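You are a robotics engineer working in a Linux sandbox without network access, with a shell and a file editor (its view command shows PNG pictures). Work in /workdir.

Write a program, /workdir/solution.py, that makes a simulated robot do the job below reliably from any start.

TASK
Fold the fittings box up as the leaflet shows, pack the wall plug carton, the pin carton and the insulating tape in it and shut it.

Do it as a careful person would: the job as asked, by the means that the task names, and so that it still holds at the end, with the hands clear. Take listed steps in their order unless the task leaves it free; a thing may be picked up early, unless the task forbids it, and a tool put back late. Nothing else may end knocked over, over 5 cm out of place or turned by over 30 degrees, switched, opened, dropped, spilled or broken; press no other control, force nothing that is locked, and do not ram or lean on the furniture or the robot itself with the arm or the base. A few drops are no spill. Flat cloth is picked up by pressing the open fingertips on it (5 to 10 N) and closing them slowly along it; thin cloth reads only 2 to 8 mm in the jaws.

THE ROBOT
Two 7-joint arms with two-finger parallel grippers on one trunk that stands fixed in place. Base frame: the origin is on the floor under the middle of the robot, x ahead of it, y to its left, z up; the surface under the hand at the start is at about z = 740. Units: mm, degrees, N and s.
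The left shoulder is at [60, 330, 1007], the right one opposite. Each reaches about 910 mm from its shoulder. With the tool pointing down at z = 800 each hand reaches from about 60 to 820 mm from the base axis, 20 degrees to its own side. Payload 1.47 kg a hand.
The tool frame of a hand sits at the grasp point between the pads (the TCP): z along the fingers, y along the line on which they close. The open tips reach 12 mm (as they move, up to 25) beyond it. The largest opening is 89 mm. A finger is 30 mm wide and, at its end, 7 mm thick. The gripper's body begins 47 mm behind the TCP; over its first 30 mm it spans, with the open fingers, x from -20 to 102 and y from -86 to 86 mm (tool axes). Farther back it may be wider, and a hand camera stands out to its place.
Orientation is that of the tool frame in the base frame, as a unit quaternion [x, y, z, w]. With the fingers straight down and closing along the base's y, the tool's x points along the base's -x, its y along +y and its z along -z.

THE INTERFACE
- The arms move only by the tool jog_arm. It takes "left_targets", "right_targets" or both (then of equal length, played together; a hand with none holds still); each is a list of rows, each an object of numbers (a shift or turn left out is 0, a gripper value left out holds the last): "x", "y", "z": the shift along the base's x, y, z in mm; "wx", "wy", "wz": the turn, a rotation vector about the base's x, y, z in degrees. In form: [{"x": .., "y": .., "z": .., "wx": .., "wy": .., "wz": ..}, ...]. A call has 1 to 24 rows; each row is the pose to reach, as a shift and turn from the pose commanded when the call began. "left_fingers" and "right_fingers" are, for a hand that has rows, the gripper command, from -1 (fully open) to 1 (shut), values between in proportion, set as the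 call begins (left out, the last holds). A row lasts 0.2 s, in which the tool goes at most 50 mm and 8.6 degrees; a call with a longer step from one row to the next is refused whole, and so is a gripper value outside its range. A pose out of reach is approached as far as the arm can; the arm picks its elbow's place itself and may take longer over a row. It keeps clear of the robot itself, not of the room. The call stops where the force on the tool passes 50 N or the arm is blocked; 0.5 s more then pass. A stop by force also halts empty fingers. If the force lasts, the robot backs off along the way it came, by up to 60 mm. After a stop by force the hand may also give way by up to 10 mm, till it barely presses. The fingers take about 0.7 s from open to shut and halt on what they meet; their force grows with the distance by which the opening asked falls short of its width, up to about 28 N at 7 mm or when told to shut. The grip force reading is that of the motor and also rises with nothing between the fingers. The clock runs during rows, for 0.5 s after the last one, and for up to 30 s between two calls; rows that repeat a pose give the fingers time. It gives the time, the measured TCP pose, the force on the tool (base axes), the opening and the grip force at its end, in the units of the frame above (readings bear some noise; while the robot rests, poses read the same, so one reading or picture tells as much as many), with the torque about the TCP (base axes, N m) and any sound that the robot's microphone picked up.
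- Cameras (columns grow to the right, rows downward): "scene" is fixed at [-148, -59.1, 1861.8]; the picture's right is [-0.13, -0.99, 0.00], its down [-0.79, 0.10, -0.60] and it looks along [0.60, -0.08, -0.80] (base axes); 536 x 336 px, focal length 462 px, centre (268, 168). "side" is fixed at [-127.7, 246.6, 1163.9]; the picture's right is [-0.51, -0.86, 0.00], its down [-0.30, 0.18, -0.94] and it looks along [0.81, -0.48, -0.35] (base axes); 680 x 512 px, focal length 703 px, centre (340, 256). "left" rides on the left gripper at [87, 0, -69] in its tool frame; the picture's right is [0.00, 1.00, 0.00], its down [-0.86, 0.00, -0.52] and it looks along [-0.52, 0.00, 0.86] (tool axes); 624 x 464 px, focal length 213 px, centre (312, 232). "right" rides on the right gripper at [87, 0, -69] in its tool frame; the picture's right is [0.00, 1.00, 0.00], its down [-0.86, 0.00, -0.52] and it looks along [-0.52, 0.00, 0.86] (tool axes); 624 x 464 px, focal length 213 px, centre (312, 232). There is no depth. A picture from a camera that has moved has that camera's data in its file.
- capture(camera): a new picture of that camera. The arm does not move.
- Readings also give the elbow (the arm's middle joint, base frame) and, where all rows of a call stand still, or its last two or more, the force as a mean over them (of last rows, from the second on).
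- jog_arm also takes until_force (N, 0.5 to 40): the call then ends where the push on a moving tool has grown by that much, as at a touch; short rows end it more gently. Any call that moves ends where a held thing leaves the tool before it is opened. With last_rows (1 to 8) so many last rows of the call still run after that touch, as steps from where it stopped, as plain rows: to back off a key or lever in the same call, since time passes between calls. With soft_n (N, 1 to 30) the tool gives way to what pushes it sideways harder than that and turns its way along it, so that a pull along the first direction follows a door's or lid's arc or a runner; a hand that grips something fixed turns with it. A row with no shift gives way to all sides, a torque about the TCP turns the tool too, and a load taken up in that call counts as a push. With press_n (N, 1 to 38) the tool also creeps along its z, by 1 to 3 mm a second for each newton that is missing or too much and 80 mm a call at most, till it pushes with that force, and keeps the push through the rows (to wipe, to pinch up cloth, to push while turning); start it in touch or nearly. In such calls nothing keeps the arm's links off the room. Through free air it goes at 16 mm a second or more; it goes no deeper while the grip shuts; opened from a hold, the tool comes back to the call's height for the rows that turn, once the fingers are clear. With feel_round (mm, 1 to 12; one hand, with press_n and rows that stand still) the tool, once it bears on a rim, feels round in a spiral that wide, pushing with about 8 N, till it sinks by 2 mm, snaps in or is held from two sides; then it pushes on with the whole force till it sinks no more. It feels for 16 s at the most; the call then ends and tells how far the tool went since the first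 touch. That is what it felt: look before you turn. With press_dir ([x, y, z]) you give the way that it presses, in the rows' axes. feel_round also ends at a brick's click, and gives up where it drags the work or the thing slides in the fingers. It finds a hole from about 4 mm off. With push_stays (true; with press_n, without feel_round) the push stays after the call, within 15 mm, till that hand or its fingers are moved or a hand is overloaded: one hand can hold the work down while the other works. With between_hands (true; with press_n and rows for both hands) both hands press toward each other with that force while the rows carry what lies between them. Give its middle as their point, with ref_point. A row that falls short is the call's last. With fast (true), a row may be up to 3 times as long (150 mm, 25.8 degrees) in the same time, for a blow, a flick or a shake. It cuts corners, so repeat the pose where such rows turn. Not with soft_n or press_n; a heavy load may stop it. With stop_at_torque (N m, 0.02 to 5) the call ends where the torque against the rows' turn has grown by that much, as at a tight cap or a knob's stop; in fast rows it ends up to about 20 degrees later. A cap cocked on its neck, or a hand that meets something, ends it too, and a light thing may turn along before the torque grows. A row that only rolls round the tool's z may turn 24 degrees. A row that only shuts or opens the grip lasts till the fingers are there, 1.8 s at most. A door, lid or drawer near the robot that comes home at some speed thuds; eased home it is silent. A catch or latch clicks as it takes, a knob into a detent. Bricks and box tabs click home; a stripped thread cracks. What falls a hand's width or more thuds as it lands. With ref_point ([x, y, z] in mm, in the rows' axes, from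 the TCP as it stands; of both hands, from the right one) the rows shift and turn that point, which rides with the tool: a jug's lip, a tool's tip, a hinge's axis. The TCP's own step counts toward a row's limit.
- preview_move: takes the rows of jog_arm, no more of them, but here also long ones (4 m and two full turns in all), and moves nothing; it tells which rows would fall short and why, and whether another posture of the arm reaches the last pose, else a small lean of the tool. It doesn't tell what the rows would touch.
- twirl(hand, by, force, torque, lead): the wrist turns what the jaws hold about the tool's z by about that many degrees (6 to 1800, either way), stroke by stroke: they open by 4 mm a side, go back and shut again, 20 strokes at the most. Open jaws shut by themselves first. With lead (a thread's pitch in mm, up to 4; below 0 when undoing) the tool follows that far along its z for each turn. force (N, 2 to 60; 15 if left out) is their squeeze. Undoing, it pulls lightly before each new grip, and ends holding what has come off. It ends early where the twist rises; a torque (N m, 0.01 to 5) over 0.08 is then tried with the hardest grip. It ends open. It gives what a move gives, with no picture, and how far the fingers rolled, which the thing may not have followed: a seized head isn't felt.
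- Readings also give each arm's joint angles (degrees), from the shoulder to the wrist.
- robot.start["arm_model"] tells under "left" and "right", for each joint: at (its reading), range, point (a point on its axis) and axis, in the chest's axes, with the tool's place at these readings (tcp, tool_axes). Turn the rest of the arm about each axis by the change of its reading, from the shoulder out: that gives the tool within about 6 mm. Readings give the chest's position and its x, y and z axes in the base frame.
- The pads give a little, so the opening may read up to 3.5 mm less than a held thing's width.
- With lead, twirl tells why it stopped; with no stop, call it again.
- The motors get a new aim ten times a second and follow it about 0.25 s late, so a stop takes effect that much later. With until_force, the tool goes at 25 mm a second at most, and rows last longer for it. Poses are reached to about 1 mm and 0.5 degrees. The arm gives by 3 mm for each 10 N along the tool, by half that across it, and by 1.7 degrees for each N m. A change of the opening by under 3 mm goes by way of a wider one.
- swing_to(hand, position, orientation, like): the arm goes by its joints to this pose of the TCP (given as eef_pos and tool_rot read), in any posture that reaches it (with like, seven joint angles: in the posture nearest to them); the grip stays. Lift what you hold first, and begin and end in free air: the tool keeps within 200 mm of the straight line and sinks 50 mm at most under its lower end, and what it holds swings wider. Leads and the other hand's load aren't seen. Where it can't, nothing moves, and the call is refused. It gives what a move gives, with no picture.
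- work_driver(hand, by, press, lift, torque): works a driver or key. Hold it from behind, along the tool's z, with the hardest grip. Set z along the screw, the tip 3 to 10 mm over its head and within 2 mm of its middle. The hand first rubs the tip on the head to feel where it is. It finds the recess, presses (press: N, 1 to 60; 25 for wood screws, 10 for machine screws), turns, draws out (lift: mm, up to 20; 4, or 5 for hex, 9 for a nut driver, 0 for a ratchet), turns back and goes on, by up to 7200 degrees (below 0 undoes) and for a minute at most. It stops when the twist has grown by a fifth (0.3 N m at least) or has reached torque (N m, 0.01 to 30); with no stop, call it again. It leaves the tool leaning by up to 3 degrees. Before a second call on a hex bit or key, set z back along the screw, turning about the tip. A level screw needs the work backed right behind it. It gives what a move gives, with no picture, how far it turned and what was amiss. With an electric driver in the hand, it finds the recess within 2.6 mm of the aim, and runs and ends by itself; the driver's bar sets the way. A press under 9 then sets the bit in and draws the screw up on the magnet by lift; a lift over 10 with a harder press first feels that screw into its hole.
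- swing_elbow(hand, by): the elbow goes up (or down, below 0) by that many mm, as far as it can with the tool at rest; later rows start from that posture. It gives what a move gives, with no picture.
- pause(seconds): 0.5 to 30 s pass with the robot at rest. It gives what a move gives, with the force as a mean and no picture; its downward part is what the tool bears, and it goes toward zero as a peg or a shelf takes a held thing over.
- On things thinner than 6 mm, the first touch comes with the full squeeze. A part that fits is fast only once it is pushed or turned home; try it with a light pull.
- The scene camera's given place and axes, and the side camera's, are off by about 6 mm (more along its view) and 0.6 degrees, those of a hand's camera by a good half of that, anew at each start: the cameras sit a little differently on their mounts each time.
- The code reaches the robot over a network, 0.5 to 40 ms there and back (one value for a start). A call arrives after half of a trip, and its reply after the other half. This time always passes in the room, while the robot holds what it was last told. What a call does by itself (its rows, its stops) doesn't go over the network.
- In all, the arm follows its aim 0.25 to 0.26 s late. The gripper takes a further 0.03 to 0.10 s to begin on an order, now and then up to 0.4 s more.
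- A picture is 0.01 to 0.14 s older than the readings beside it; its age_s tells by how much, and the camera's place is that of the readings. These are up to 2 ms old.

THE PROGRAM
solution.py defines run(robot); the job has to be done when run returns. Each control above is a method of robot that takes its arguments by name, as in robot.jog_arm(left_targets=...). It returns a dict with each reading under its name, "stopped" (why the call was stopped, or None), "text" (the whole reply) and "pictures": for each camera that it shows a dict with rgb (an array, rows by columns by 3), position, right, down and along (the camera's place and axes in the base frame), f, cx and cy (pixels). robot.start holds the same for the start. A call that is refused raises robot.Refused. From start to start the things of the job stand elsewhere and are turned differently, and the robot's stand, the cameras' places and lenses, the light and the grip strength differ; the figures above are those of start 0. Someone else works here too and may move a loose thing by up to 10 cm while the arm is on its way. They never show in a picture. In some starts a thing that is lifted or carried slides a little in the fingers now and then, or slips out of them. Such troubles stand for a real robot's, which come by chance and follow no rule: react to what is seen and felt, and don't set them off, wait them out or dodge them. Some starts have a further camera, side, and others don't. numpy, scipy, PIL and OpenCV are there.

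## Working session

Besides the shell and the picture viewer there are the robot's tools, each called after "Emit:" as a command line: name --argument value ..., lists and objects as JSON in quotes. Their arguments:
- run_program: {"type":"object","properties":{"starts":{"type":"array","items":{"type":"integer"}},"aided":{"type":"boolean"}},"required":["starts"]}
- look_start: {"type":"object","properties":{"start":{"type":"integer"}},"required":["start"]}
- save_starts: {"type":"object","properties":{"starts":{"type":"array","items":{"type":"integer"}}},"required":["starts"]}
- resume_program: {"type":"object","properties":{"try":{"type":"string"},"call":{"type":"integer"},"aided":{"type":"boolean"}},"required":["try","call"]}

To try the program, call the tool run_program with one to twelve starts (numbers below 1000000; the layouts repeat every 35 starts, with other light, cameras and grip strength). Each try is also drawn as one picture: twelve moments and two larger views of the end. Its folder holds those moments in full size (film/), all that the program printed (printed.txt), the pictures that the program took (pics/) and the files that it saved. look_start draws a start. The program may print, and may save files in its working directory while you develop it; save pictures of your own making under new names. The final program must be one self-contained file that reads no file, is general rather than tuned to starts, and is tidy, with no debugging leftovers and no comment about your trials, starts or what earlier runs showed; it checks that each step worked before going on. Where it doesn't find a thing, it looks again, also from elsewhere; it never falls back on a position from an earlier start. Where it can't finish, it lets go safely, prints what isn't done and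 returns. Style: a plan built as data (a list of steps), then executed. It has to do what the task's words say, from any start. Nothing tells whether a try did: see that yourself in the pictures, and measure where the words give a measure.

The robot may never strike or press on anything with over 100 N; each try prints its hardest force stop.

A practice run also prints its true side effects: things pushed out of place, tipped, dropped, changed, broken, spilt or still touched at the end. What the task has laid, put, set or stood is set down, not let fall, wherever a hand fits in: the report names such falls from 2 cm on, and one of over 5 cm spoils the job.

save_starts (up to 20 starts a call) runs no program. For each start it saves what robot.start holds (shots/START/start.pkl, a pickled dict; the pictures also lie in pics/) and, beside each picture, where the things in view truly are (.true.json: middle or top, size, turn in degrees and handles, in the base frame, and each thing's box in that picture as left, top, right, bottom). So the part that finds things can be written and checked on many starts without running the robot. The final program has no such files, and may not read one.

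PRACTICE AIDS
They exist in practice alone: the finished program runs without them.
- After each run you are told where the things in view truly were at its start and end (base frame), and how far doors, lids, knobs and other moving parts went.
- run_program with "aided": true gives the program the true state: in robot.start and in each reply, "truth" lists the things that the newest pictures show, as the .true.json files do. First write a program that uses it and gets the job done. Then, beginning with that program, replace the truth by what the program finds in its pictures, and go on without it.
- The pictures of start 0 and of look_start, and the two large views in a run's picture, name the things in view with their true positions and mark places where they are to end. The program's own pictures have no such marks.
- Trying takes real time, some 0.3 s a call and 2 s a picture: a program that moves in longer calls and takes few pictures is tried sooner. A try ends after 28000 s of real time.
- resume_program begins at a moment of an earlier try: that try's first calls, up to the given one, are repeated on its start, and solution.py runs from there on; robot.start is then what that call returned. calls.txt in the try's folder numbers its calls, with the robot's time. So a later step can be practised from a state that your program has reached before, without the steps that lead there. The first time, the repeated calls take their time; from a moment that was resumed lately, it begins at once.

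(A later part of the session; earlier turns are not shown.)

```bash
cd /workdir; ls w; wc -l w/*.py
```

```text
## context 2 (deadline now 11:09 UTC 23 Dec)
PLAN v2: drag; R deep pinch; BW overfold over the TABLE EDGE (floor vertical, hinge 33 below top); R re-pinch FW only, pitch 90 = holder;
 L: left ears, left flap roll + squeeze (keeps pinch = holder); R: right ears, right roll; pack; wings/tuck/lid
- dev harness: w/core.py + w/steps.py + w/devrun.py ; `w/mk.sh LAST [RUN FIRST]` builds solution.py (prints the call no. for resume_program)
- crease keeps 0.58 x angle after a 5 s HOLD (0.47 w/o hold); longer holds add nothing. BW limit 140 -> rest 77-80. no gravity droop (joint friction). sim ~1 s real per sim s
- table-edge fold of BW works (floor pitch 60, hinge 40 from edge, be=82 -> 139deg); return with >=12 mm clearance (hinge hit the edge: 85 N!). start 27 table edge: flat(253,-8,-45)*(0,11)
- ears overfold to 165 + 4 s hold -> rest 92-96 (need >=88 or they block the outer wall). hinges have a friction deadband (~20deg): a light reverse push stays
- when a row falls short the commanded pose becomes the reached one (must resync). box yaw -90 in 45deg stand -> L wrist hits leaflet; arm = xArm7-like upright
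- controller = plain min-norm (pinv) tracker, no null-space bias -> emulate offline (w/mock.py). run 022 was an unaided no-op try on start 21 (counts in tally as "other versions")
a.png
b.png
base.py
core.py
dev.py
devrun.py
e1.py
e2.py
e3.py
e4.py
e5.py
e6.py
e7.py
e8.py
e9.py
kin.py
lib0.py
m1.py
m2.py
mk.sh
mock.py
model.py
mont.py
o1.py
o2.py
o3.py
o4.py
off.py
p1.py
p2.py
steps.py
   76 w/base.py
  170 w/core.py
   32 w/dev.py
   25 w/devrun.py
   12 w/e1.py
   26 w/e2.py
   32 w/e3.py
   25 w/e4.py
   18 w/e5.py
   24 w/e6.py
   12 w/e7.py
   29 w/e8.py
   19 w/e9.py
   83 w/kin.py
   22 w/lib0.py
   12 w/m1.py
    7 w/m2.py
   77 w/mock.py
   26 w/model.py
   11 w/mont.py
   19 w/o1.py
    2 w/o2.py
   12 w/o3.py
   12 w/o4.py
   44 w/off.py
  120 w/p1.py
  198 w/p2.py
  103 w/steps.py
 1248 total
```

```bash
cd /workdir/w; cat p1.py p2.py
```

```text
import itertools
import math

import cv2
import numpy as np
from scipy.spatial.transform import Rotation

X, Y, Z = np.eye(3)
HANDS = ('left', 'right')
OTHER = {'left': 'right', 'right': 'left'}
SIDE = {'left': -1, 'right': 1}
TIP = 24.3          # the shut fingertips' reach beyond the TCP
WIDE = 88.8         # the largest opening


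class Failed(Exception):
    """A step did not work."""


# ---------------------------------------------------------------- poses

def vec(*values):
    return np.array(values, float)


def unit(v):
    return np.asarray(v, float) / np.linalg.norm(v)


def cos_sin(degrees):
    return math.cos(math.radians(degrees)), math.sin(math.radians(degrees))


def rot(axis, degrees):
    return Rotation.from_rotvec(unit(axis) * math.radians(degrees)).as_matrix()


def aim(fingers, camera):
    """The tool's axes from the way the fingers point and the side its camera is on."""
    z = unit(fingers)
    x = unit(camera - z * (camera @ z))
    return np.column_stack([x, np.cross(z, x), z])


def lean(toward, tilt, camera):
    """Fingers down, the camera at one bearing, the wrist then tilted toward another."""
    c, s = cos_sin(toward)
    return rot((-s, c, 0), tilt) @ aim(-Z, vec(*cos_sin(camera), 0))


class Pose:
    """A place and a turn. `a * b` chains poses, `a(points)` maps points, `a + d` shifts."""

    def __init__(self, p=(0, 0, 0), R=None):
        self.p = np.array(p, float)
        self.R = np.eye(3) if R is None else R

    def __mul__(self, other):
        return Pose(self.p + self.R @ other.p, self.R @ other.R)

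    def __call__(self, *point):
        return self.p + np.asarray(point[0] if len(point) == 1 else point, float) @ self.R.T

    def __add__(self, shift):
        return Pose(self.p + shift, self.R)

    def inv(self):
        return Pose(-self.R.T @ self.p, self.R.T)

    @property
    def yaw(self):
        return math.degrees(math.atan2(self.R[1, 0], self.R[0, 0]))


def flat(x, y, yaw, z=0.0):
    return Pose((x, y, z), rot(Z, yaw))


def about(point, axis, degrees):
    R = rot(axis, degrees)
    return Pose(point - R @ np.asarray(point, float), R)


def reach_of(width):
    return np.interp(width, (0, WIDE / 2, WIDE), (TIP, TIP - 1.3, 12))


def tip(point, R, width=0.0, finger=0):
    """The TCP pose that puts the fingertips' middle (or that of the +y or -y finger) at a point."""
    return Pose(point - reach_of(width) * R[:, 2] - finger * width / 2 * R[:, 1], R)


def sided(pose, side):
    """A pose meant for the box's left side, mirrored if it is wanted on the right."""
    if side == 'left':
        return pose
    M = np.diag([-1.0, 1, 1])
    return Pose(M @ pose.p, M @ pose.R @ np.diag([1.0, -1, 1]))


def turn_between(a, b):
    return Rotation.from_matrix(b.R @ a.R.T).as_rotvec()


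def gap(a, b):
    return np.linalg.norm(a.p - b.p), math.degrees(np.linalg.norm(turn_between(a, b)))


def mix(a, b, t):
    return Pose(a.p + (b.p - a.p) * t, Rotation.from_rotvec(turn_between(a, b) * t).as_matrix() @ a.R)


def steps_between(a, b, step, turn):
    far, angle = gap(a, b)
    return max(1, math.ceil(max(far / step, angle / turn) - 1e-6))


def box_distance(points, low, high):
    return np.linalg.norm(np.maximum(np.maximum(low - points, points - high), 0), axis=-1)


# ---------------------------------------------------------------- arms

class Arm:
    """One arm's kinematics, for many postures (rows of joint angles) at a time."""

    HAND = np.array([(0, 0, -247, 55), (0, 0, -190, 45), (0, 0, -140, 48), (0, -24, -105, 32), (0, 24, -105, 32),
                     (0, -24, -75, 30), (0, 24, -75, 30), (93, 0, -84, 28), (0, 0, 0, 20)], float)
    RADII = np.r_[[55] * 4, [48] * 4, 70, HAND[:, 3]]
    LINKS = 11          # so many of the balls belong to the arm and wrist, the rest to the hand

    def __init__(self, model, chest):
        self.zero, self.limits = np.radians(model['at']), np.radians(model['range'])
        self.points, self.axes = chest(model['point']), np.array([chest.R @ unit(a) for a in model['axis']])
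        self.tool = chest * Pose(model['tcp'], np.array(model['tool_axes']).T)
        self.shoulder = self.points[1]
        self.cross = [np.cross(np.eye(3), a) for a in self.axes]

    def chain(self, q):
        R, t = np.tile(np.eye(3), (len(q), 1, 1)), np.zeros((len(q), 3))
        points, axes = [], []
        for i, K in enumerate(self.cross):
            points.append(R @ self.points[i] + t)
            axes.append(R @ self.axes[i])
            d = (q[:, i] - self.zero[i])[:, None, None]
            R = R @ (np.eye(3) + np.sin(d) * K + (1 - np.cos(d)) * (K @ K))
            t = points[-1] - R @ self.points[i]
        return R @ self.tool.p + t, R @ self.tool.R, np.stack(points, 1), np.stack(axes, 1)

    def follow(self, q, goal, rounds=4, stride=0.25):
        """The least joint motion toward a pose, as the robot makes it, and the miss in mm."""
        for k in range(rounds + 1):
            p, R, points, axes = self.chain(q)
            miss = np.c_[(goal.p - p) / 200, Rotation.from_matrix(goal.R @ R.transpose(0, 2, 1)).as_rotvec()]
            if k == rounds:
                return q, 200 * np.linalg.norm(miss, axis=1)
            Jt = np.concatenate([np.cross(axes, p[:, None] - points) / 200, axes], 2)
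            dq = (Jt @ np.linalg.solve(Jt.transpose(0, 2, 1) @ Jt + 0.001 * np.eye(6), miss[..., None]))[..., 0]
            q = q + dq * np.minimum(1, stride / (np.abs(dq).max(1, keepdims=True) + 1e-9))

    def postures(self, pose):
        """A spread of postures that reach a pose."""
        d = pose(0, 0, -247) - self.shoulder
        bearing = math.degrees(math.atan2(d[1], d[0])) * self.axes[0, 2]
        seeds = [(bearing - 0.8 * swing, lift, swing, 115, fore, bend, roll) for swing in range(-100, 101, 25)
                 for lift in (-25, 35) for fore, bend in ((0, 70), (90, 50), (-90, 50), (0, -50)) for roll in (-90, 90)]
        q, miss = self.follow(np.radians(seeds), pose, 30, 0.4)
        q = (q + math.pi) % math.tau - math.pi
        q = q[(miss < 1) & (self.leeway(q) > 4)]
        return q[np.unique(np.round(q / 0.25), axis=0, return_index=True)[1]]

    def leeway(self, q):
        return np.degrees(np.minimum(q - self.limits[:, 0], self.limits[:, 1] - q)).min(1)

    def balls(self, q):
        """The middles of the balls that stand for the arm and the hand."""
        p, R, points, axes = self.chain(q)
        shoulder, elbow, wrist = points[:, 1], points[:, 3], points[:, 5]
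        along = axes[:, 4] * np.sign(np.sum(axes[:, 4] * (wrist - elbow), 1, keepdims=True))
        links = [shoulder + (elbow - shoulder) * t for t in (0, 0.33, 0.66, 1)] + [wrist - along * d for d in (270, 200, 135, 70, 0)]
        return np.concatenate([np.stack(links, 1), p[:, None] + self.HAND[:, :3] @ R.transpose(0, 2, 1)], 1)


class Rig:
    """The robot's two arms: moves by absolute poses, and postures chosen for the work ahead."""

    def __init__(self, robot):
        self.robot, self.last = robot, robot.start
        chest = Pose(robot.start['chest position'], np.array(robot.start['chest axes']).T)
        self.arm = {h: Arm(robot.start['arm_model'][h], chest) for h in HANDS}
        self.aimed = {h: self.at(h) for h in HANDS}
        self.solids = {}        # name: (pose, low corner, high corner) of what the arms must clear

    def call(self, control, **arguments):
        reply = getattr(self.robot, control)(**arguments)
        if 'time' in reply:
            self.last = reply
        return reply

    def at(self, hand):
        return Pose(self.last[hand + '_eef_pos'], Rotation.from_quat(self.last[hand + '_tool_rot']).as_matrix())

    def joints(self, hand):
        return np.radians([self.last[hand + '_joint angles']])

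    def force(self, hand):
        return np.array(self.last.get(hand + '_mean force', self.last[hand + '_ft_force']))

    def width(self, hand):
        return self.last[hand + '_gripper_width']

    def picture(self, camera):
        return self.call('capture', camera=camera)['pictures'][camera]

    def wait(self, seconds):
        self.call('pause', seconds=seconds)

    def move(self, ways, widths=None, step=40.0, turn=8.0, **options):
        """Takes the hands through their poses together. Returns why it was stopped, if it was."""
        ways = {h: [way] if isinstance(way, Pose) else list(way) for h, way in ways.items()}
        goals = [{h: way[min(i, len(way) - 1)] for h, way in ways.items()} for i in range(max(map(len, ways.values())))]
        options.update({h + '_fingers': float(np.clip(1 - 2 * w / WIDE, -1, 1)) for h, w in (widths or {}).items()})
        for _ in range(40):
            rows, before = [], self.aimed
            for goal in goals:
                n = max(steps_between(before[h], goal[h], step, turn) for h in ways)
                rows += [{h: mix(before[h], goal[h], k / n) for h in ways} for k in range(1, n + 1)]
                before = goal
            rows, goals = rows[:24], rows[24:]
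            for h in ways:
                shifts = (np.r_[row[h].p - self.aimed[h].p, np.degrees(turn_between(self.aimed[h], row[h]))] for row in rows)
                options[h + '_targets'] = [dict(zip(('x', 'y', 'z', 'wx', 'wy', 'wz'), map(float, s))) for s in shifts]
            stopped = self.call('jog_arm', **options)['stopped']
            if stopped:
                self.aimed.update({h: self.at(h) for h in ways})
                if 'left the tool' not in stopped:
                    return stopped
                off = [sum(far + 3 * angle for far, angle in (gap(self.aimed[h], row[h]) for h in ways)) for row in rows]
                goals = rows[min(int(np.argmin(off)) + 1, len(rows) - 1):] + goals
                continue
            self.aimed.update(rows[-1])
            for h in ways:
                far, angle = gap(self.at(h), self.aimed[h])
                if max(far, angle) > 5 + np.linalg.norm(self.force(h)):
                    self.aimed[h] = self.at(h)
                    return f'the {h} arm fell short by {far:.0f} mm and {angle:.0f} degrees'
            if not goals:
                return None
        return 'stopped again and again'

    def both(self, ways, widths=None, **options):
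        stopped = self.move(ways, widths, **options)
        if stopped:
            raise Failed(stopped)

    def go(self, hand, way, width=None, **options):
        self.both({hand: way}, None if width is None else {hand: width}, **options)

    def grip(self, hand, width):
        self.go(hand, self.aimed[hand], width)

    def crowding(self, hand, q, whole=False):
        """A penalty for each posture whose links (or hand too) come near the room or the other arm."""
        arm, other = self.arm[hand], self.arm[OTHER[hand]]
        n = None if whole else arm.LINKS
        balls, radii = arm.balls(q)[:, :n], arm.RADII[:n]
        theirs = other.balls(self.joints(OTHER[hand]))[0]
        room = (np.linalg.norm(balls[:, :, None] - theirs, axis=3) - other.RADII).min(2)
        for pose, low, high in self.solids.values():
            room = np.minimum(room, box_distance(pose.inv()(balls), low, high))
        room[:, 7:] = np.minimum(room[:, 7:], box_distance(balls[:, 7:] - arm.shoulder, vec(-50, -50, -300), vec(50, 50, 50)))
        return np.maximum(0, 50 - (room - radii).min(1)) ** 2 / 25

    def rate(self, hand, q, way):
        """How badly each posture would fare along a way."""
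        arm = self.arm[hand]
        worst = np.zeros((4, len(q)))
        for a, b in zip(way, way[1:] + way[-1:]):
            n = steps_between(a, b, 48, 8)
            far, angle = gap(a, b)
            for k in range(1, n + 1):
                before, (q, miss) = q, arm.follow(q, mix(a, b, k / n), 3)
                speed = np.degrees(np.abs(q - before)).max(1) * 8 / max(angle / n, far / n / 6, 2)
                worst = np.maximum(worst, [30 * np.maximum(0, miss - 1.5), np.maximum(0, 22 - arm.leeway(q)) ** 2 / 8,
                                           np.maximum(0, speed - 14) ** 2 / 15, self.crowding(hand, q)])
        return worst.sum(0)

    def best_posture(self, hand, way):
        """The posture in which to begin a way, and its penalty, the swing into it included."""
        arm, now = self.arm[hand], self.joints(hand)
        q = np.vstack([arm.postures(way[0]), arm.follow(now, way[0], 20)[0]])
        floor = min(self.at(hand).p[2], way[0].p[2]) - 25
        swing = np.zeros(len(q))
        for t in np.linspace(0.1, 0.9, 9):
            between = now + (q - now) * t
            p = arm.chain(between)[0]
            astray = np.linalg.norm(p - mix(self.at(hand), way[0], t).p, axis=1)
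            swing = np.maximum(swing, self.crowding(hand, between, True) + np.maximum(0, floor - p[:, 2]) + np.maximum(0, astray - 130))
        cost = self.rate(hand, q, way) + swing + 2.0 * np.abs(q - now).max(1) + 1.5 * np.abs(q[:, 2])
        return q[np.argsort(cost)], np.sort(cost)

    def enter(self, hand, way):
        """Swings the arm through free air to the first pose of a way, in a posture that suits all of it."""
        postures, costs = self.best_posture(hand, way)
        for q, cost in zip(postures[:6], costs):
            if cost > costs[0] + 40 or cost > 250:
                break
            try:
                stopped = self.call('swing_to', hand=hand, position=way[0].p.tolist(), like=np.degrees(q).tolist(),
                                    orientation=Rotation.from_matrix(way[0].R).as_quat().tolist())['stopped']
            except self.robot.Refused:
                continue
            self.aimed[hand] = self.at(hand) if stopped else way[0]
            if stopped:
                raise Failed(stopped)
            return
        raise Failed(f'the {hand} arm finds no way to its work')
```

```bash
cd /workdir/w; cat model.py dev.py steps.py devrun.py mk.sh
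```

```text
def mirrored(pts): return pts + [(-u, v) for u, v in pts[::-1]]
# panel: parent, a point of its crease, the crease's direction (right-handed for folding up), outline
PANELS = {
    'floor': (None, None, None, mirrored([(80.9, -48.6), (80.9, 48.3)])),
    'front': ('floor', (0, -48.6), -X, mirrored([(78.4, -48.6), (78.4, -100), (10, -100), (7, -93), (0, -90)])),
    'back': ('floor', (0, 48.3), X, mirrored([(78.4, 48.3), (78.4, 100.5)])),
    'lid': ('back', (0, 100.5), X, mirrored([(72.5, 100.5), (72.5, 194.9)])),
    'tuck': ('lid', (0, 194.9), X, mirrored([(68, 194.9), (67.5, 222), (65, 231.5), (58.5, 238.5), (49, 241)])),
}
for _n, _s in (('left', -1), ('right', 1)):
    for _k, (_p, _u, _o) in {
        'front ear': ('front', 78.4, [(78.4, -51), (118, -51), (122, -56), (122, -83), (101, -98), (78.4, -98.5)]),
        'back ear': ('back', 78.4, [(78.4, 51), (118, 51), (122, 56), (122, 83), (101, 98), (78.4, 98.5)]),
        'outer': ('floor', 80.9, [(80.9, -49), (132.8, -49), (132.8, 49), (80.9, 49)]),
        'top': (_n + ' outer', 132.8, [(132.8, -46.5), (137.7, -46.5), (137.7, 46.5), (132.8, 46.5)]),
        'inner': (_n + ' top', 137.7, [(137.7, -46.5), (187, -43.5), (187, 43.5), (137.7, 46.5)]),
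        'wing': ('lid', 72.5, [(72.5, 103), (85, 107), (97, 116), (108, 129), (116, 145), (116, 177), (72.5, 193)]),
    }.items():
        PANELS[f'{_n} {_k}'] = (_p, (_s * _u, 0), -_s * Y, [(_s * u, v) for u, v in _o])

def panel_poses(folds):
    poses = {}
    for name, (parent, at, axis, _) in PANELS.items():
        poses[name] = poses[parent] * about((*at, 1), axis, folds.get(name, 0)) if parent else Pose()
    return poses

import pickle, os, time
np.set_printoptions(precision=1, suppress=True, linewidth=200)
class DevRig(Rig):
    n = 0; T = None
    def __init__(self, robot):
        super().__init__(robot); self.T = {}; self.note(robot.start)
    def note(self, rep):
        for t in rep.get('truth') or []: self.T[t['name'].replace('fittings box ', '')] = dict(t, t=self.last['time'])
    def call(self, control, **a):
        self.n += 1
        try: rep = super().call(control, **a)
        except self.robot.Refused as e: print('  REFUSED', control, str(e)[:200]); raise
        self.note(rep)
        if rep.get('stopped') and 'as much as was asked' not in rep['stopped']: print('  stopped:', rep['stopped'][:130])
        for l in rep.get('text', '').split('\n'):
            if not l.startswith(('time', 'left', 'right', 'chest', 'stopped', 'picture', 'hardest', 'stops so', 'taken')) and l.strip(): print('  TXT', l[:200])
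        if control == 'swing_to' and np.abs(np.array(a['like']) - self.last[a['hand'] + '_joint angles']).max() > 8: print('  swing wanted', np.round(a['like']), 'got', self.J(a['hand']))
        return rep
    def best_posture(self, hand, way):
        q, c = super().best_posture(hand, way)
        if c[0] > 25: print('  posture', hand, np.round(np.degrees(q[0])), 'cost', round(c[0]))
        return q, c
    def box(self):
        t = self.T['fittings box']; return flat(*t['centre'][:2], t['yaw'], 740)
    def J(self, h): return np.round(self.last[h + '_joint angles']).astype(int)
    def log(self, tag='', B=None):
        if 'fittings box' not in self.T: return print(tag)
        sh = lambda n: ''.join(w[0] for w in n.replace('wing', 'G').split()).upper()
        t = self.T['fittings box']
        where = (np.round(B.inv()(t['centre'])).astype(int), round(t['yaw'] - B.yaw)) if B else (t['centre'], t['yaw'])
        print(f"{tag} [{self.n}]", ' '.join(f"{sh(n)}={t['now']:.0f}" + ('' if t['t'] == self.last['time'] else '?') for n, t in sorted(self.T.items()) if abs(t.get('now', 0)) > 2.5), '|', *where, t['tilt'], 'F', *(np.round(self.force(h)).astype(int) for h in HANDS), 'w', self.width('left'), self.width('right'))

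def high(pose, z=900.): return Pose(np.r_[pose.p[:2], max(z, pose.p[2])], pose.R)
def room(g, T):
    g.solids.update(table=(T, vec(0, 0, -740), vec(1400, 580, -20)), wall=(T, vec(-1000, 580, -740), vec(2000, 700, 2000)),
                    leaflet=(T * Pose((0, 383, 0), rot(X, -27)), vec(135, 0, 0), vec(555, 100, 300)), base=(Pose(), vec(-150, -430, 0), vec(160, 430, 745)))
def drag(g, S):
    T = S.setdefault('T', flat(253, -8, -45, 740) * Pose((0, 11, 0))); B = g.box(); room(g, T)
    g.enter('right', [Pose((400, -400, 1000), lean(0, 0, T.yaw))])
    RO = lean(180, 20, 0); P = B * tip((-20, 10, 10), RO, 44.4)
    g.enter('left', [high(P), P, P + T.R @ vec(0, -170, 0)])
    g.go('left', P, 44.4); g.go('left', [P + vec(0, 0, -14)] * 3); g.log('press')
    for i in range(4):
        d0 = T.inv()(g.box()(40, -30, 0))[1] + 12
        if d0 < 4 or (i and 'mock' in S): break
        g.go('left', g.aimed['left'] + T.R @ vec(0, -d0, 0), step=10); g.log(f'drag {d0:.0f}')
    c = g.aimed['left']; g.go('left', [c + 30 * Z, c + T.R @ vec(-130, 120, 170)]); g.picture('left')

DEEP = tip((40, -33, 1), aim(Y, X))
BWH = vec(0, 48.3, 1)
HOLD = tip((45, -75, 1), aim(rot(Z, 15) @ Y, X))
FWH = vec(0, -48.6, 1)
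def holder(B, a=90): return B * about(FWH, X, -a) * HOLD
def bwways(T, t=300):
    def pose(al, be, r=40):
        c, s_ = cos_sin(be)
        return T * Pose((t, -r * c - s_, -r * s_ + c), rot(X, -al)) * Pose(-BWH) * DEEP
    def on(al, d, dz=0): return T * Pose((t, d, 1 + dz), rot(X, -al)) * Pose(-BWH) * DEEP
    there = [on(5, 55, 1), on(20, 30), on(45, -10), on(60, -40)] + [pose(60, be) for be in (20, 40, 60, 76)]
    back = [pose(a, 82) + T.R @ vec(0, -4 - (60 - a) / 5, 0) for a in (45, 30, 15, 0)] + [on(0, -25, 12), on(0, 68, 12), on(0, 68, 0)]
    return there, [pose(60, be) for be in (82, 86, 90, 94)], back
WL = flat(545, -140, -70, 740)
def raising(B, W): return [holder(mix(B, W, t), 90 * t) for t in np.linspace(0, 1, 11)]
def pinch(g, S):
    B = g.box(); pre = B * DEEP + B.R @ vec(0, -90, 0)
    there, press, back = bwways(S['T'])
    g.enter('right', [high(pre, 830), pre, B * DEEP] + there + back + raising(back[-1] * DEEP.inv(), WL))
    g.go('right', pre, 26)
    g.go('right', B * DEEP, step=15); g.grip('right', 0); g.log(f'grasp {g.J("right")}', B)

def backwall(g, S):
    there, press, back = bwways(S['T'])
    g.go('right', there, step=25); g.log(f'130 {g.J("right")}')
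    for P in press:
        g.go('right', P, step=8)
        if np.linalg.norm(g.force('right')) > 10: break
    g.log('pressed'); g.wait(5)
    g.go('right', back, step=25)
    S['B'] = g.aimed['right'] * DEEP.inv(); g.log('', S['B'])

def frontwall(g, S):
    way = raising(S['B'], WL)
    g.grip('right', 16)
    g.go('right', way[0], step=15); g.grip('right', 0); g.log('regrip', S['B'])
    S['B'] = WL
    g.go('right', way[1:]); g.log(f'up {g.J("right")}', WL)

def earpose(back, a, out=0.):
    s = -1 if back else 1; c, sn = cos_sin(a); r = np.interp(a, [20, 60, 120, 145], [30, 21, 21, 30])
    tilt, yaw, z = (55, np.interp(a, [0, 70, 140], [-15, 0, 10]), 16) if back else (45, 0, 13)
    K = vec(-78.4, -48.5 * s + (4 if back else 0), z) + r * vec(-c, s * sn, 0) + (1 + out) * vec(-sn, -s * c, 0)
    return tip(K + rot(Z, yaw) @ vec(-4, s * 15 * np.clip((a - 90) / 15, -1, 1), 0), rot(Z, yaw) @ lean(180, tilt, -90))
def poke(u, v, z, tilt=50, yaw=0): return tip((u, v, z), rot(Z, yaw) @ lean(180, tilt, -90))
def earways(back):
    P = lambda *a: earpose(back, *a)
    return [P(0, 10) + vec(-45, 0, 15), P(0, 10)] + [P(a) for a in (20, 40, 60, 75, 90, 105, 120, 135, 150, 172 if back else 165)], [P(a, 3) for a in (145, 120, 105, 90)] + [P(90) + vec(-70, 0, 15)]
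def ears(g, S, h):
    B = S['B']; W = lambda way: [B * sided(p, h) for p in way]
    (bi, bo), (fi, fo) = earways(1), earways(0)
    seat = [poke(-110, 2, 22), poke(-68, 2, 22), poke(-68, 2, 22), poke(-130, 2, 25)]
    nudge = [poke(-150, 90, 30, 58, -20), poke(-74, 90, 22, 58, -20), poke(-66, 66, 22, 58, -20), poke(-66, 66, 22, 58, -20), poke(-74, 90, 22, 58, -20), poke(-160, 90, 30, 58, -20)]
    g.enter(h, W([high(bo[-1] + vec(-30, 0, 0), 120)] + bi + bo + fi + fo + nudge)); g.grip(h, 0)
    for there, back in ((bi, bo), (fi, fo)):
        g.go(h, W(there), step=20); g.picture(h); g.log(f'in {g.J(h)}', B); g.wait(4)
        g.go(h, W(back), step=20); g.log('rest', B)
    g.go(h, W(seat), step=20); g.log('seat', B)
    g.go(h, W(nudge), step=25); g.log('nudge', B)
    g.go(h, W([poke(-190, 20, 110)]))
def leftears(g, S): ears(g, S, 'left')

def rollpose(u, z, tilt, w): return tip((u, 0, z), lean(180, tilt, -90), w, -1)
def outpose(u, z, tilt, w): return tip((u, 0, z), lean(180, tilt, -90), w, 1)
def roll(g, S, h, then=()):
    B = S['B']; o = OTHER[h]; sg = -SIDE[h]
    P = lambda *a: B * sided(rollpose(*a), h); O = lambda *a: B * sided(outpose(*a), h)
    held = g.aimed[o]
    g.enter(h, [P(-215, 110, 52, 0), P(-215, 12, 52, 0), P(-128, 66, 45, 0), O(-84, 33, 45, 40), O(-83, 14, 0, 40)] + list(then))
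    g.go(h, [P(-215, 12, 52, 0)])
    g.go(o, B * about((sg * 81, 0, 0), Y, sg * 9) * B.inv() * held, turn=4); g.picture(h); g.log('tilted', B)
    g.go(h, P(-176, 12, 52, 0), step=20)
    g.both({o: held, h: P(-168, 28, 52, 0)}, turn=4); g.log('under', B)
    g.go(h, [P(-150, 50, 50, 0), P(-128, 66, 45, 0)], step=15); g.log(f'raised {g.J(h)}', B)
    g.go(h, P(-122, 66, 45, 40), 40); g.picture(h)
    g.go(h, P(-90, 66, 45, 40), step=15); g.log('mid', B)
    g.go(h, O(-84, 33, 45, 40), step=15); g.log('wall up', B); g.picture(h)
    g.go(h, [O(-83, 28, 30, 40), O(-83, 22, 15, 40)], step=10, turn=5); g.log('15', B)
    g.go(h, [O(-83, 14, 0, 40)], step=10, turn=5); g.log(f'over {g.J(h)}', B); g.picture(h)
    for w in (30, 20, 10):
        g.go(h, O(-83, 12, 0, w)); g.grip(h, w); g.log(w, B)
    g.go(h, O(-82, 12, 0, 7)); g.grip(h, 0); g.log('shut', B)
def leftroll(g, S):
    roll(g, S, 'left'); g.wait(3); g.grip('left', 25); g.log('open', S['B']); g.grip('right', 25); g.log('open', S['B']); g.picture('left')

STEPS = [drag, pinch, backwall, frontwall, leftears, leftroll]

def run(robot):
    if RESUME:
        st = pickle.load(open(f'/workdir/runs/{RESUME}/state_{FIRST}.pkl', 'rb'))
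        class Again:
            Refused = robot.Refused
            start = {**st['last'], 'arm_model': st['model'], **robot.start}
            def __getattr__(s, k): return getattr(robot, k)
        g = DevRig(Again()); g.n = st['n']; g.aimed = {h: Pose(*v) for h, v in st['cmd'].items()}
        g.T = {**st['T'], **g.T}; g.solids = {k: (Pose(*v[0]), *v[1:]) for k, v in st['solids'].items()}
        S = {k: Pose(*v[1:]) if isinstance(v, tuple) and v and isinstance(v[0], str) else v for k, v in st['S'].items()}
    else:
        g = DevRig(robot); S = {}
    names = [f.__name__ for f in STEPS]
    def save(name):
        pickle.dump(dict(model=g.robot.start['arm_model'], n=g.n, cmd={h: (c.p, c.R) for h, c in g.aimed.items()}, T=g.T, last={k: v for k, v in g.last.items() if k != 'pictures'},
                         solids={k: ((v[0].p, v[0].R), *v[1:]) for k, v in g.solids.items()},
                         S={k: ('pose', v.p, v.R) if isinstance(v, Pose) else v for k, v in S.items()}), open(f'state_{name}.pkl', 'wb'))
        print('==', name, 'call', g.n)
    i0 = names.index(FIRST) if RESUME else 0; i1 = names.index(LAST) + 1
    for f in STEPS[i0:i1]:
        save(f.__name__)
        try: f(g, S)
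        except Failed as e: print('FAILED', e, g.J('left'), g.J('right')); return
    save(names[i1] if i1 < len(names) else 'end')
#!/bin/bash
# mk.sh LAST [RUN FIRST]
cd /workdir
cat w/p1.py w/p2.py w/model.py w/dev.py w/steps.py > solution.py
if [ -n "$2" ]; then R=$(basename runs/$2_*); [ -f runs/$R/state_$3.pkl ] || cp runs/$R/state_end.pkl runs/$R/state_$3.pkl
 echo "RESUME, FIRST, LAST = '$R', '$3', '$1'" >> solution.py; python3 -c "import pickle;print('$R','call',pickle.load(open('runs/$R/state_$3.pkl','rb'))['n'])"
else echo "RESUME, FIRST, LAST = None, None, '$1'" >> solution.py; fi
cat w/devrun.py >> solution.py
python3 -m py_compile solution.py
```

```bash
cd /workdir; w/mk.sh leftroll; cat w/mont.py w/off.py w/mock.py w/m1.py w/lib0.py
```

```text
import sys,glob,cv2,numpy as np
run=glob.glob(f'/workdir/runs/{sys.argv[1]}_*')[0]
fs=sorted(f for f in glob.glob(run+'/pics/*.png') if not f.split('/')[-1].startswith('000'))
if len(sys.argv)>2 and sys.argv[2]=='film': fs=sorted(glob.glob(run+'/film/*.png')); del sys.argv[2]
if len(sys.argv)>2: fs=[fs[int(i)] for i in sys.argv[2].split(',')]
ims=[]
for f in fs[:9]:
    im=cv2.resize(cv2.imread(f),(520,387),interpolation=cv2.INTER_AREA); cv2.putText(im,f.split('/')[-1][:-4],(5,18),0,.6,(0,255,255),2); ims.append(im)
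n=2 if len(ims) in(2,4) else 3
while len(ims)%n: ims.append(ims[0]*0)
cv2.imwrite('/workdir/w/a.png',np.vstack([np.hstack(ims[i:i+n]) for i in range(0,len(ims),n)])); print(len(fs))
for _f in ('p1','p2','model','dev'): exec(open(f'/workdir/w/{_f}.py').read())
A=vec
from scipy.spatial import cKDTree
from functools import lru_cache
import pickle
def boxpts(x0,x1,y0,y1,z0,z1,d=4):
    g=np.stack(np.meshgrid(*[np.linspace(a,b,max(2,int(abs(b-a)/d)+2)) for a,b in ((x0,x1),(y0,y1),(z0,z1))],indexing='ij'),-1)
    m=np.zeros(g.shape[:3],bool); m[[0,-1]]=True; m[:,[0,-1]]=True; m[:,:,[0,-1]]=True
    return g[m]
@lru_cache(None)
def hand(w):
    f=w/88.8; dz=np.interp(w,[0,44.5,88.8],[0,-1.3,-12.3]); h=w/2
    ey,ez=np.interp(w,[0,44.5,88.8],[50,70,86]),np.interp(w,[0,44.5,88.8],[-36,-50,-68])
    fin=np.vstack([boxpts(-15,15,h,h+7,-16+dz,24.3+dz,2),boxpts(-13,13,h+7,h+12,-16+dz,16+dz,3)])
    link=[boxpts(-15,15,h+2,h+16,-28+dz,-16+dz)]
    for a,b in (((h+16,-22+dz),(ey,ez)),((ey,ez),(52,-80))):
        for t in np.linspace(0,1,12):
            y,z=np.array(a)*(1-t)+np.array(b)*t; link.append(boxpts(-15,15,y-6,y,z-3,z,5))
    link=np.vstack(link); M=A(1,-1,1)
    body=[boxpts(-25,25,-52,52,-50,-48)]
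    for z in np.arange(-52,-150,-5.):
        x=np.interp(-z,[48,150],[25,37]); b=boxpts(-x,x,-52,52,z,z+.01,5); body.append(b[(abs(b[:,0])>x-.1)|(abs(b[:,1])>51.9)])
    a=np.linspace(0,6.28,40)
    for z in np.arange(-150,-260,-6.): body.append(np.c_[40*np.cos(a),40*np.sin(a),a*0+z])
    cam=np.vstack([boxpts(73,113,-18,18,-104,-64),boxpts(30,80,-6,6,-135,-95)])
    return dict(fin=np.vstack([fin,fin*M]),link=np.vstack([link,link*M]),body=np.vstack(body),cam=cam)
@lru_cache(None)
def panel(name):
    o=np.array(PANELS[name][3],float); lo,hi=o.min(0),o.max(0)
    g=np.stack(np.meshgrid(np.arange(lo[0],hi[0],2.),np.arange(lo[1],hi[1],2.)),-1).reshape(-1,2)
    g=g[[cv2.pointPolygonTest(o.astype('f4'),tuple(map(float,p)),False)>=0 for p in g]]
    e=np.vstack([np.linspace(a,b,int(np.linalg.norm(b-a))+2) for a,b in zip(o,np.roll(o,-1,0))])
    g=np.vstack([g,e]); return cKDTree(np.c_[g,np.ones(len(g))])
def clear(H,w,folds,lim=12):
    out={}; P=panel_poses(folds)
    for part,pts in hand(round(w)).items():
        q=H(pts)
        if q[:,2].min()<lim: out[part+'/table']=round(q[:,2].min())
        for n,p in P.items():
            d=panel(n).query(p.inv()(q),distance_upper_bound=lim+1)[0].min()-1
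            if d<lim: out[part+'/'+n]=round(d)
    return out
def hh(H1,w1,H2,w2):
    return round(cKDTree(H1(np.vstack(list(hand(round(w1)).values())))).query(H2(np.vstack(list(hand(round(w2)).values()))[::3]))[0].min())
exec(open('/workdir/w/off.py').read())
import sys; sys.path.insert(0,'/workdir/w')
from lib0 import load, truth
Rot=Rotation
def fk(a,q):
    p,R,P,Ax=a.chain(q[None]); return Pose(p[0],R[0]),P[0],Ax[0]
Arm.fk=fk
def tab(s): return flat(480,322,-90,740) if s in (2,3,20,21) else flat(265,130,0,740) if s==13 else flat(261,0,-45,740)
def track(a,goal,q,iters=12):
    for _ in range(iters):
        now,P,Ax=a.fk(q); e=np.r_[(goal.p-now.p)/200,Rot.from_matrix(goal.R@now.R.T).as_rotvec()]
        if np.linalg.norm(e)<2e-3: break
        J=np.vstack([np.cross(Ax,now.p-P).T/200,Ax.T]); W=np.ones(7)
        for _ in range(3):
            Jw=J*W; dq=W*(Jw.T@np.linalg.solve(Jw@Jw.T+0.001*np.eye(6),e)); dq*=min(1,0.15/(abs(dq).max()+1e-9))
            bad=((q+dq<a.limits[:,0])|(q+dq>a.limits[:,1]))&(W>0)
            if not bad.any(): break
            W[bad]=0
        q=np.clip(q+dq,a.limits[:,0],a.limits[:,1])
    return q,np.linalg.norm(e)*200
def spheres(a,q):
    H,P,Ax=a.fk(q); k=P[5]-Ax[4]*np.sign(Ax[4]@(P[5]-P[3]))*270
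    L=[(P[1]+(P[3]-P[1])*t,55) for t in (0,.33,.66,1)]+[(k+(P[5]-k)*t,48) for t in (0,.25,.5,.75)]+[(P[5],70),(H(0,0,-247),55),(H(0,0,-190),45),(H(0,0,-140),48)]
    L+=[(H(0,y,z),32) for y in (-24,24) for z in (-75,-105)]+[(H(93,0,-84),28),(H(0,0,0),20),(H(0,-30,-38),22),(H(0,30,-38),22)]
    return np.array([l[0] for l in L]),np.array([l[1] for l in L])
def boxd(p,lo,hi): return np.linalg.norm(np.maximum(np.maximum(lo-p,p-hi),0),axis=1)
class Mock:
    class Refused(Exception): pass
    def __init__(s,n):
        st=load(n); s.T=tab(n); s.arm={h:Arm(st['arm_model'][h],Pose((0,0,1007))) for h in HANDS}; s.q={h:np.radians(st[h+'_joint angles']) for h in HANDS}
        s.cmd={h:s.arm[h].fk(s.q[h])[0] for h in HANDS}; s.w={h:88.8 for h in HANDS}; s.truth=list(truth(n).values()); s.t=0; s.reset()
        s.start=dict(s.rep(),arm_model=st['arm_model'],**{'chest position':[0,0,1007],'chest axes':np.eye(3)})
    def reset(s): s.worst={}
    def low(s,k,v): s.worst[k]=min(s.worst.get(k,1e9),v)
    def rep(s):
        r={'time':s.t,'stopped':None,'text':'','truth':s.truth,'pictures':{c:None for c in ('left','right','scene','side')}}
        for h in HANDS:
            H=s.arm[h].fk(s.q[h])[0]
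            r.update({h+'_eef_pos':H.p,h+'_tool_rot':Rot.from_matrix(H.R).as_quat(),h+'_joint angles':np.degrees(s.q[h]),h+'_ft_force':np.zeros(3),h+'_ft_torque':np.zeros(3),h+'_gripper_width':s.w[h],h+'_gripper_force':0})
        return r
    def check(s,moved):
        sp={h:spheres(s.arm[h],s.q[h]) for h in HANDS}
        s.low('arms',(np.linalg.norm(sp['left'][0][:,None]-sp['right'][0],axis=2)-sp['left'][1][:,None]-sp['right'][1]).min())
        for h in moved:
            a=s.arm[h]; m=np.degrees(np.minimum(s.q[h]-a.limits[:,0],a.limits[:,1]-s.q[h])); j=int(m.argmin())
            if m[j]<15: s.low(f'{h[0]}J{j+1}',m[j])
            p,r=sp[h]; t=s.T.inv()(p)
            Lf=(Pose((0,383,0),rot(X,-27))).inv()(t)
            s.low(h[0]+'leaf',(boxd(Lf,A(135,0,0),A(555,100,300))-r).min()); s.low(h[0]+'wall',(580-t[:,1]-r).min())
            s.low(h[0]+'tab',(boxd(t[:12],A(0,0,-800),A(1400,580,0))-r[:12]).min())
            s.low(h[0]+'base',min((boxd(p[5:],A(-150,-430,0),A(160,430,745))-r[5:]).min(),(np.linalg.norm(p[7:,:2]-a.points[0,:2],axis=1)-65-r[7:]).min()))
            s.low(h[0]+'reach',649-np.linalg.norm(p[8]-p[0]))
    def jog_arm(s,**k):
        hs=[h for h in HANDS if h+'_targets' in k]; c0=dict(s.cmd)
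        for i in range(len(k[hs[0]+'_targets'])):
            for h in hs:
                r=k[h+'_targets'][i]; goal=Pose(c0[h].p+A(r['x'],r['y'],r['z']),Rot.from_rotvec(np.radians([r['wx'],r['wy'],r['wz']])).as_matrix()@c0[h].R)
                q0=s.q[h]; d,an=gap(goal,s.cmd[h])
                for t in (.5,1): s.q[h],e=track(s.arm[h],mix(s.cmd[h],goal,t),s.q[h])
                s.cmd[h]=goal
                if e>1.5: s.low(h[0]+'MISS',-e)
                s.low(h[0]+'dq',-np.degrees(abs(s.q[h]-q0)).max()*8/max(an,d/6,2))
            s.check(hs); s.t+=.2
        for h in hs:
            if h+'_fingers' in k: s.w[h]=(1-k[h+'_fingers'])*44.4
        s.t+=.5; return s.rep()
    def swing_to(s,hand,position,orientation,like=None):
        goal=Pose(position,Rot.from_quat(orientation).as_matrix()); q1,e=track(s.arm[hand],goal,np.radians(like) if like is not None else s.q[hand],60); q0=s.q[hand]
        if e>1.5: s.low(hand[0]+'MISS',-e)
        for t in np.linspace(0,1,12):
            s.q[hand]=q0+(q1-q0)*t; s.check([hand]); s.low(hand[0]+'swingz',s.arm[hand].fk(s.q[hand])[0].p[2]-740)
        s.cmd[hand]=goal; s.t+=3; return s.rep()
    def pause(s,seconds): s.t+=seconds; return s.rep()
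    def capture(s,camera): return s.rep()
    def report(s,tag):
        lim={'arms':25,'leaf':45,'wall':45,'tab':20,'base':30,'reach':25,'dq':-28,'swingz':150}
        print(f'{tag:10s} t={s.t:.0f}',{k:round(v) for k,v in s.worst.items() if v<lim.get(k,lim.get(k[1:],1e9))},*[np.round(np.degrees(s.q[h])).astype(int) for h in HANDS]); s.reset()
exec(open('/workdir/w/mock.py').read()); exec(open('/workdir/w/steps.py').read())
DevRig.log=lambda *a,**k:None
import builtins
for n in map(int,sys.argv[1:]):
    M=Mock(n); g=DevRig(M); S={'T':M.T,'mock':1}; print('start',n)
    for f in STEPS:
        
        try: f(g,S)
        except Failed as e: print('FAILED',e)
        M.report(f.__name__)
        if f.__name__=='drag':
            B=M.T*flat(M.T.inv()(g.box().p)[0],22,0); b=[t for t in M.truth if t['name']=='fittings box'][0]; b['centre']=list(B.p); b['yaw']=B.yaw; g.note(M.rep())
import pickle, json, glob, os, numpy as np, cv2
def load(s): return pickle.load(open(f'/workdir/shots/{s}/start.pkl','rb'))
def truth(s):
    T={}
    for f in glob.glob(f'/workdir/shots/{s}/pics/*.true.json'):
        for t in json.load(open(f))['things']: T[t['name']]=t
    return T
def proj(pic,P):
    d=np.asarray(P,float)-np.asarray(pic['position'])
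    z=d@np.asarray(pic['along'])
    return np.stack([pic['cx']+pic['f']*(d@np.asarray(pic['right']))/z, pic['cy']+pic['f']*(d@np.asarray(pic['down']))/z],-1),z
def ortho(pic,o,eu,ev,ur,vr,s):
    u=np.arange(ur[0],ur[1],1/s); v=np.arange(vr[1],vr[0],-1/s)
    U,V=np.meshgrid(u,v)
    P=np.asarray(o,float)+U[...,None]*np.asarray(eu)+V[...,None]*np.asarray(ev)
    q,z=proj(pic,P); q[z<=0]=-10
    return cv2.remap(pic['rgb'],(q[...,0]-.5).astype('f4'),(q[...,1]-.5).astype('f4'),cv2.INTER_CUBIC)
def rpic(run,name):
    p=json.load(open(f'/workdir/runs/{run}/pics/{name}.json'))
    p={k:(np.array(v) if isinstance(v,list) else v) for k,v in p.items()}
    p['rgb']=cv2.imread(f'/workdir/runs/{run}/pics/{name}.png')[...,::-1].copy()
    return p
```

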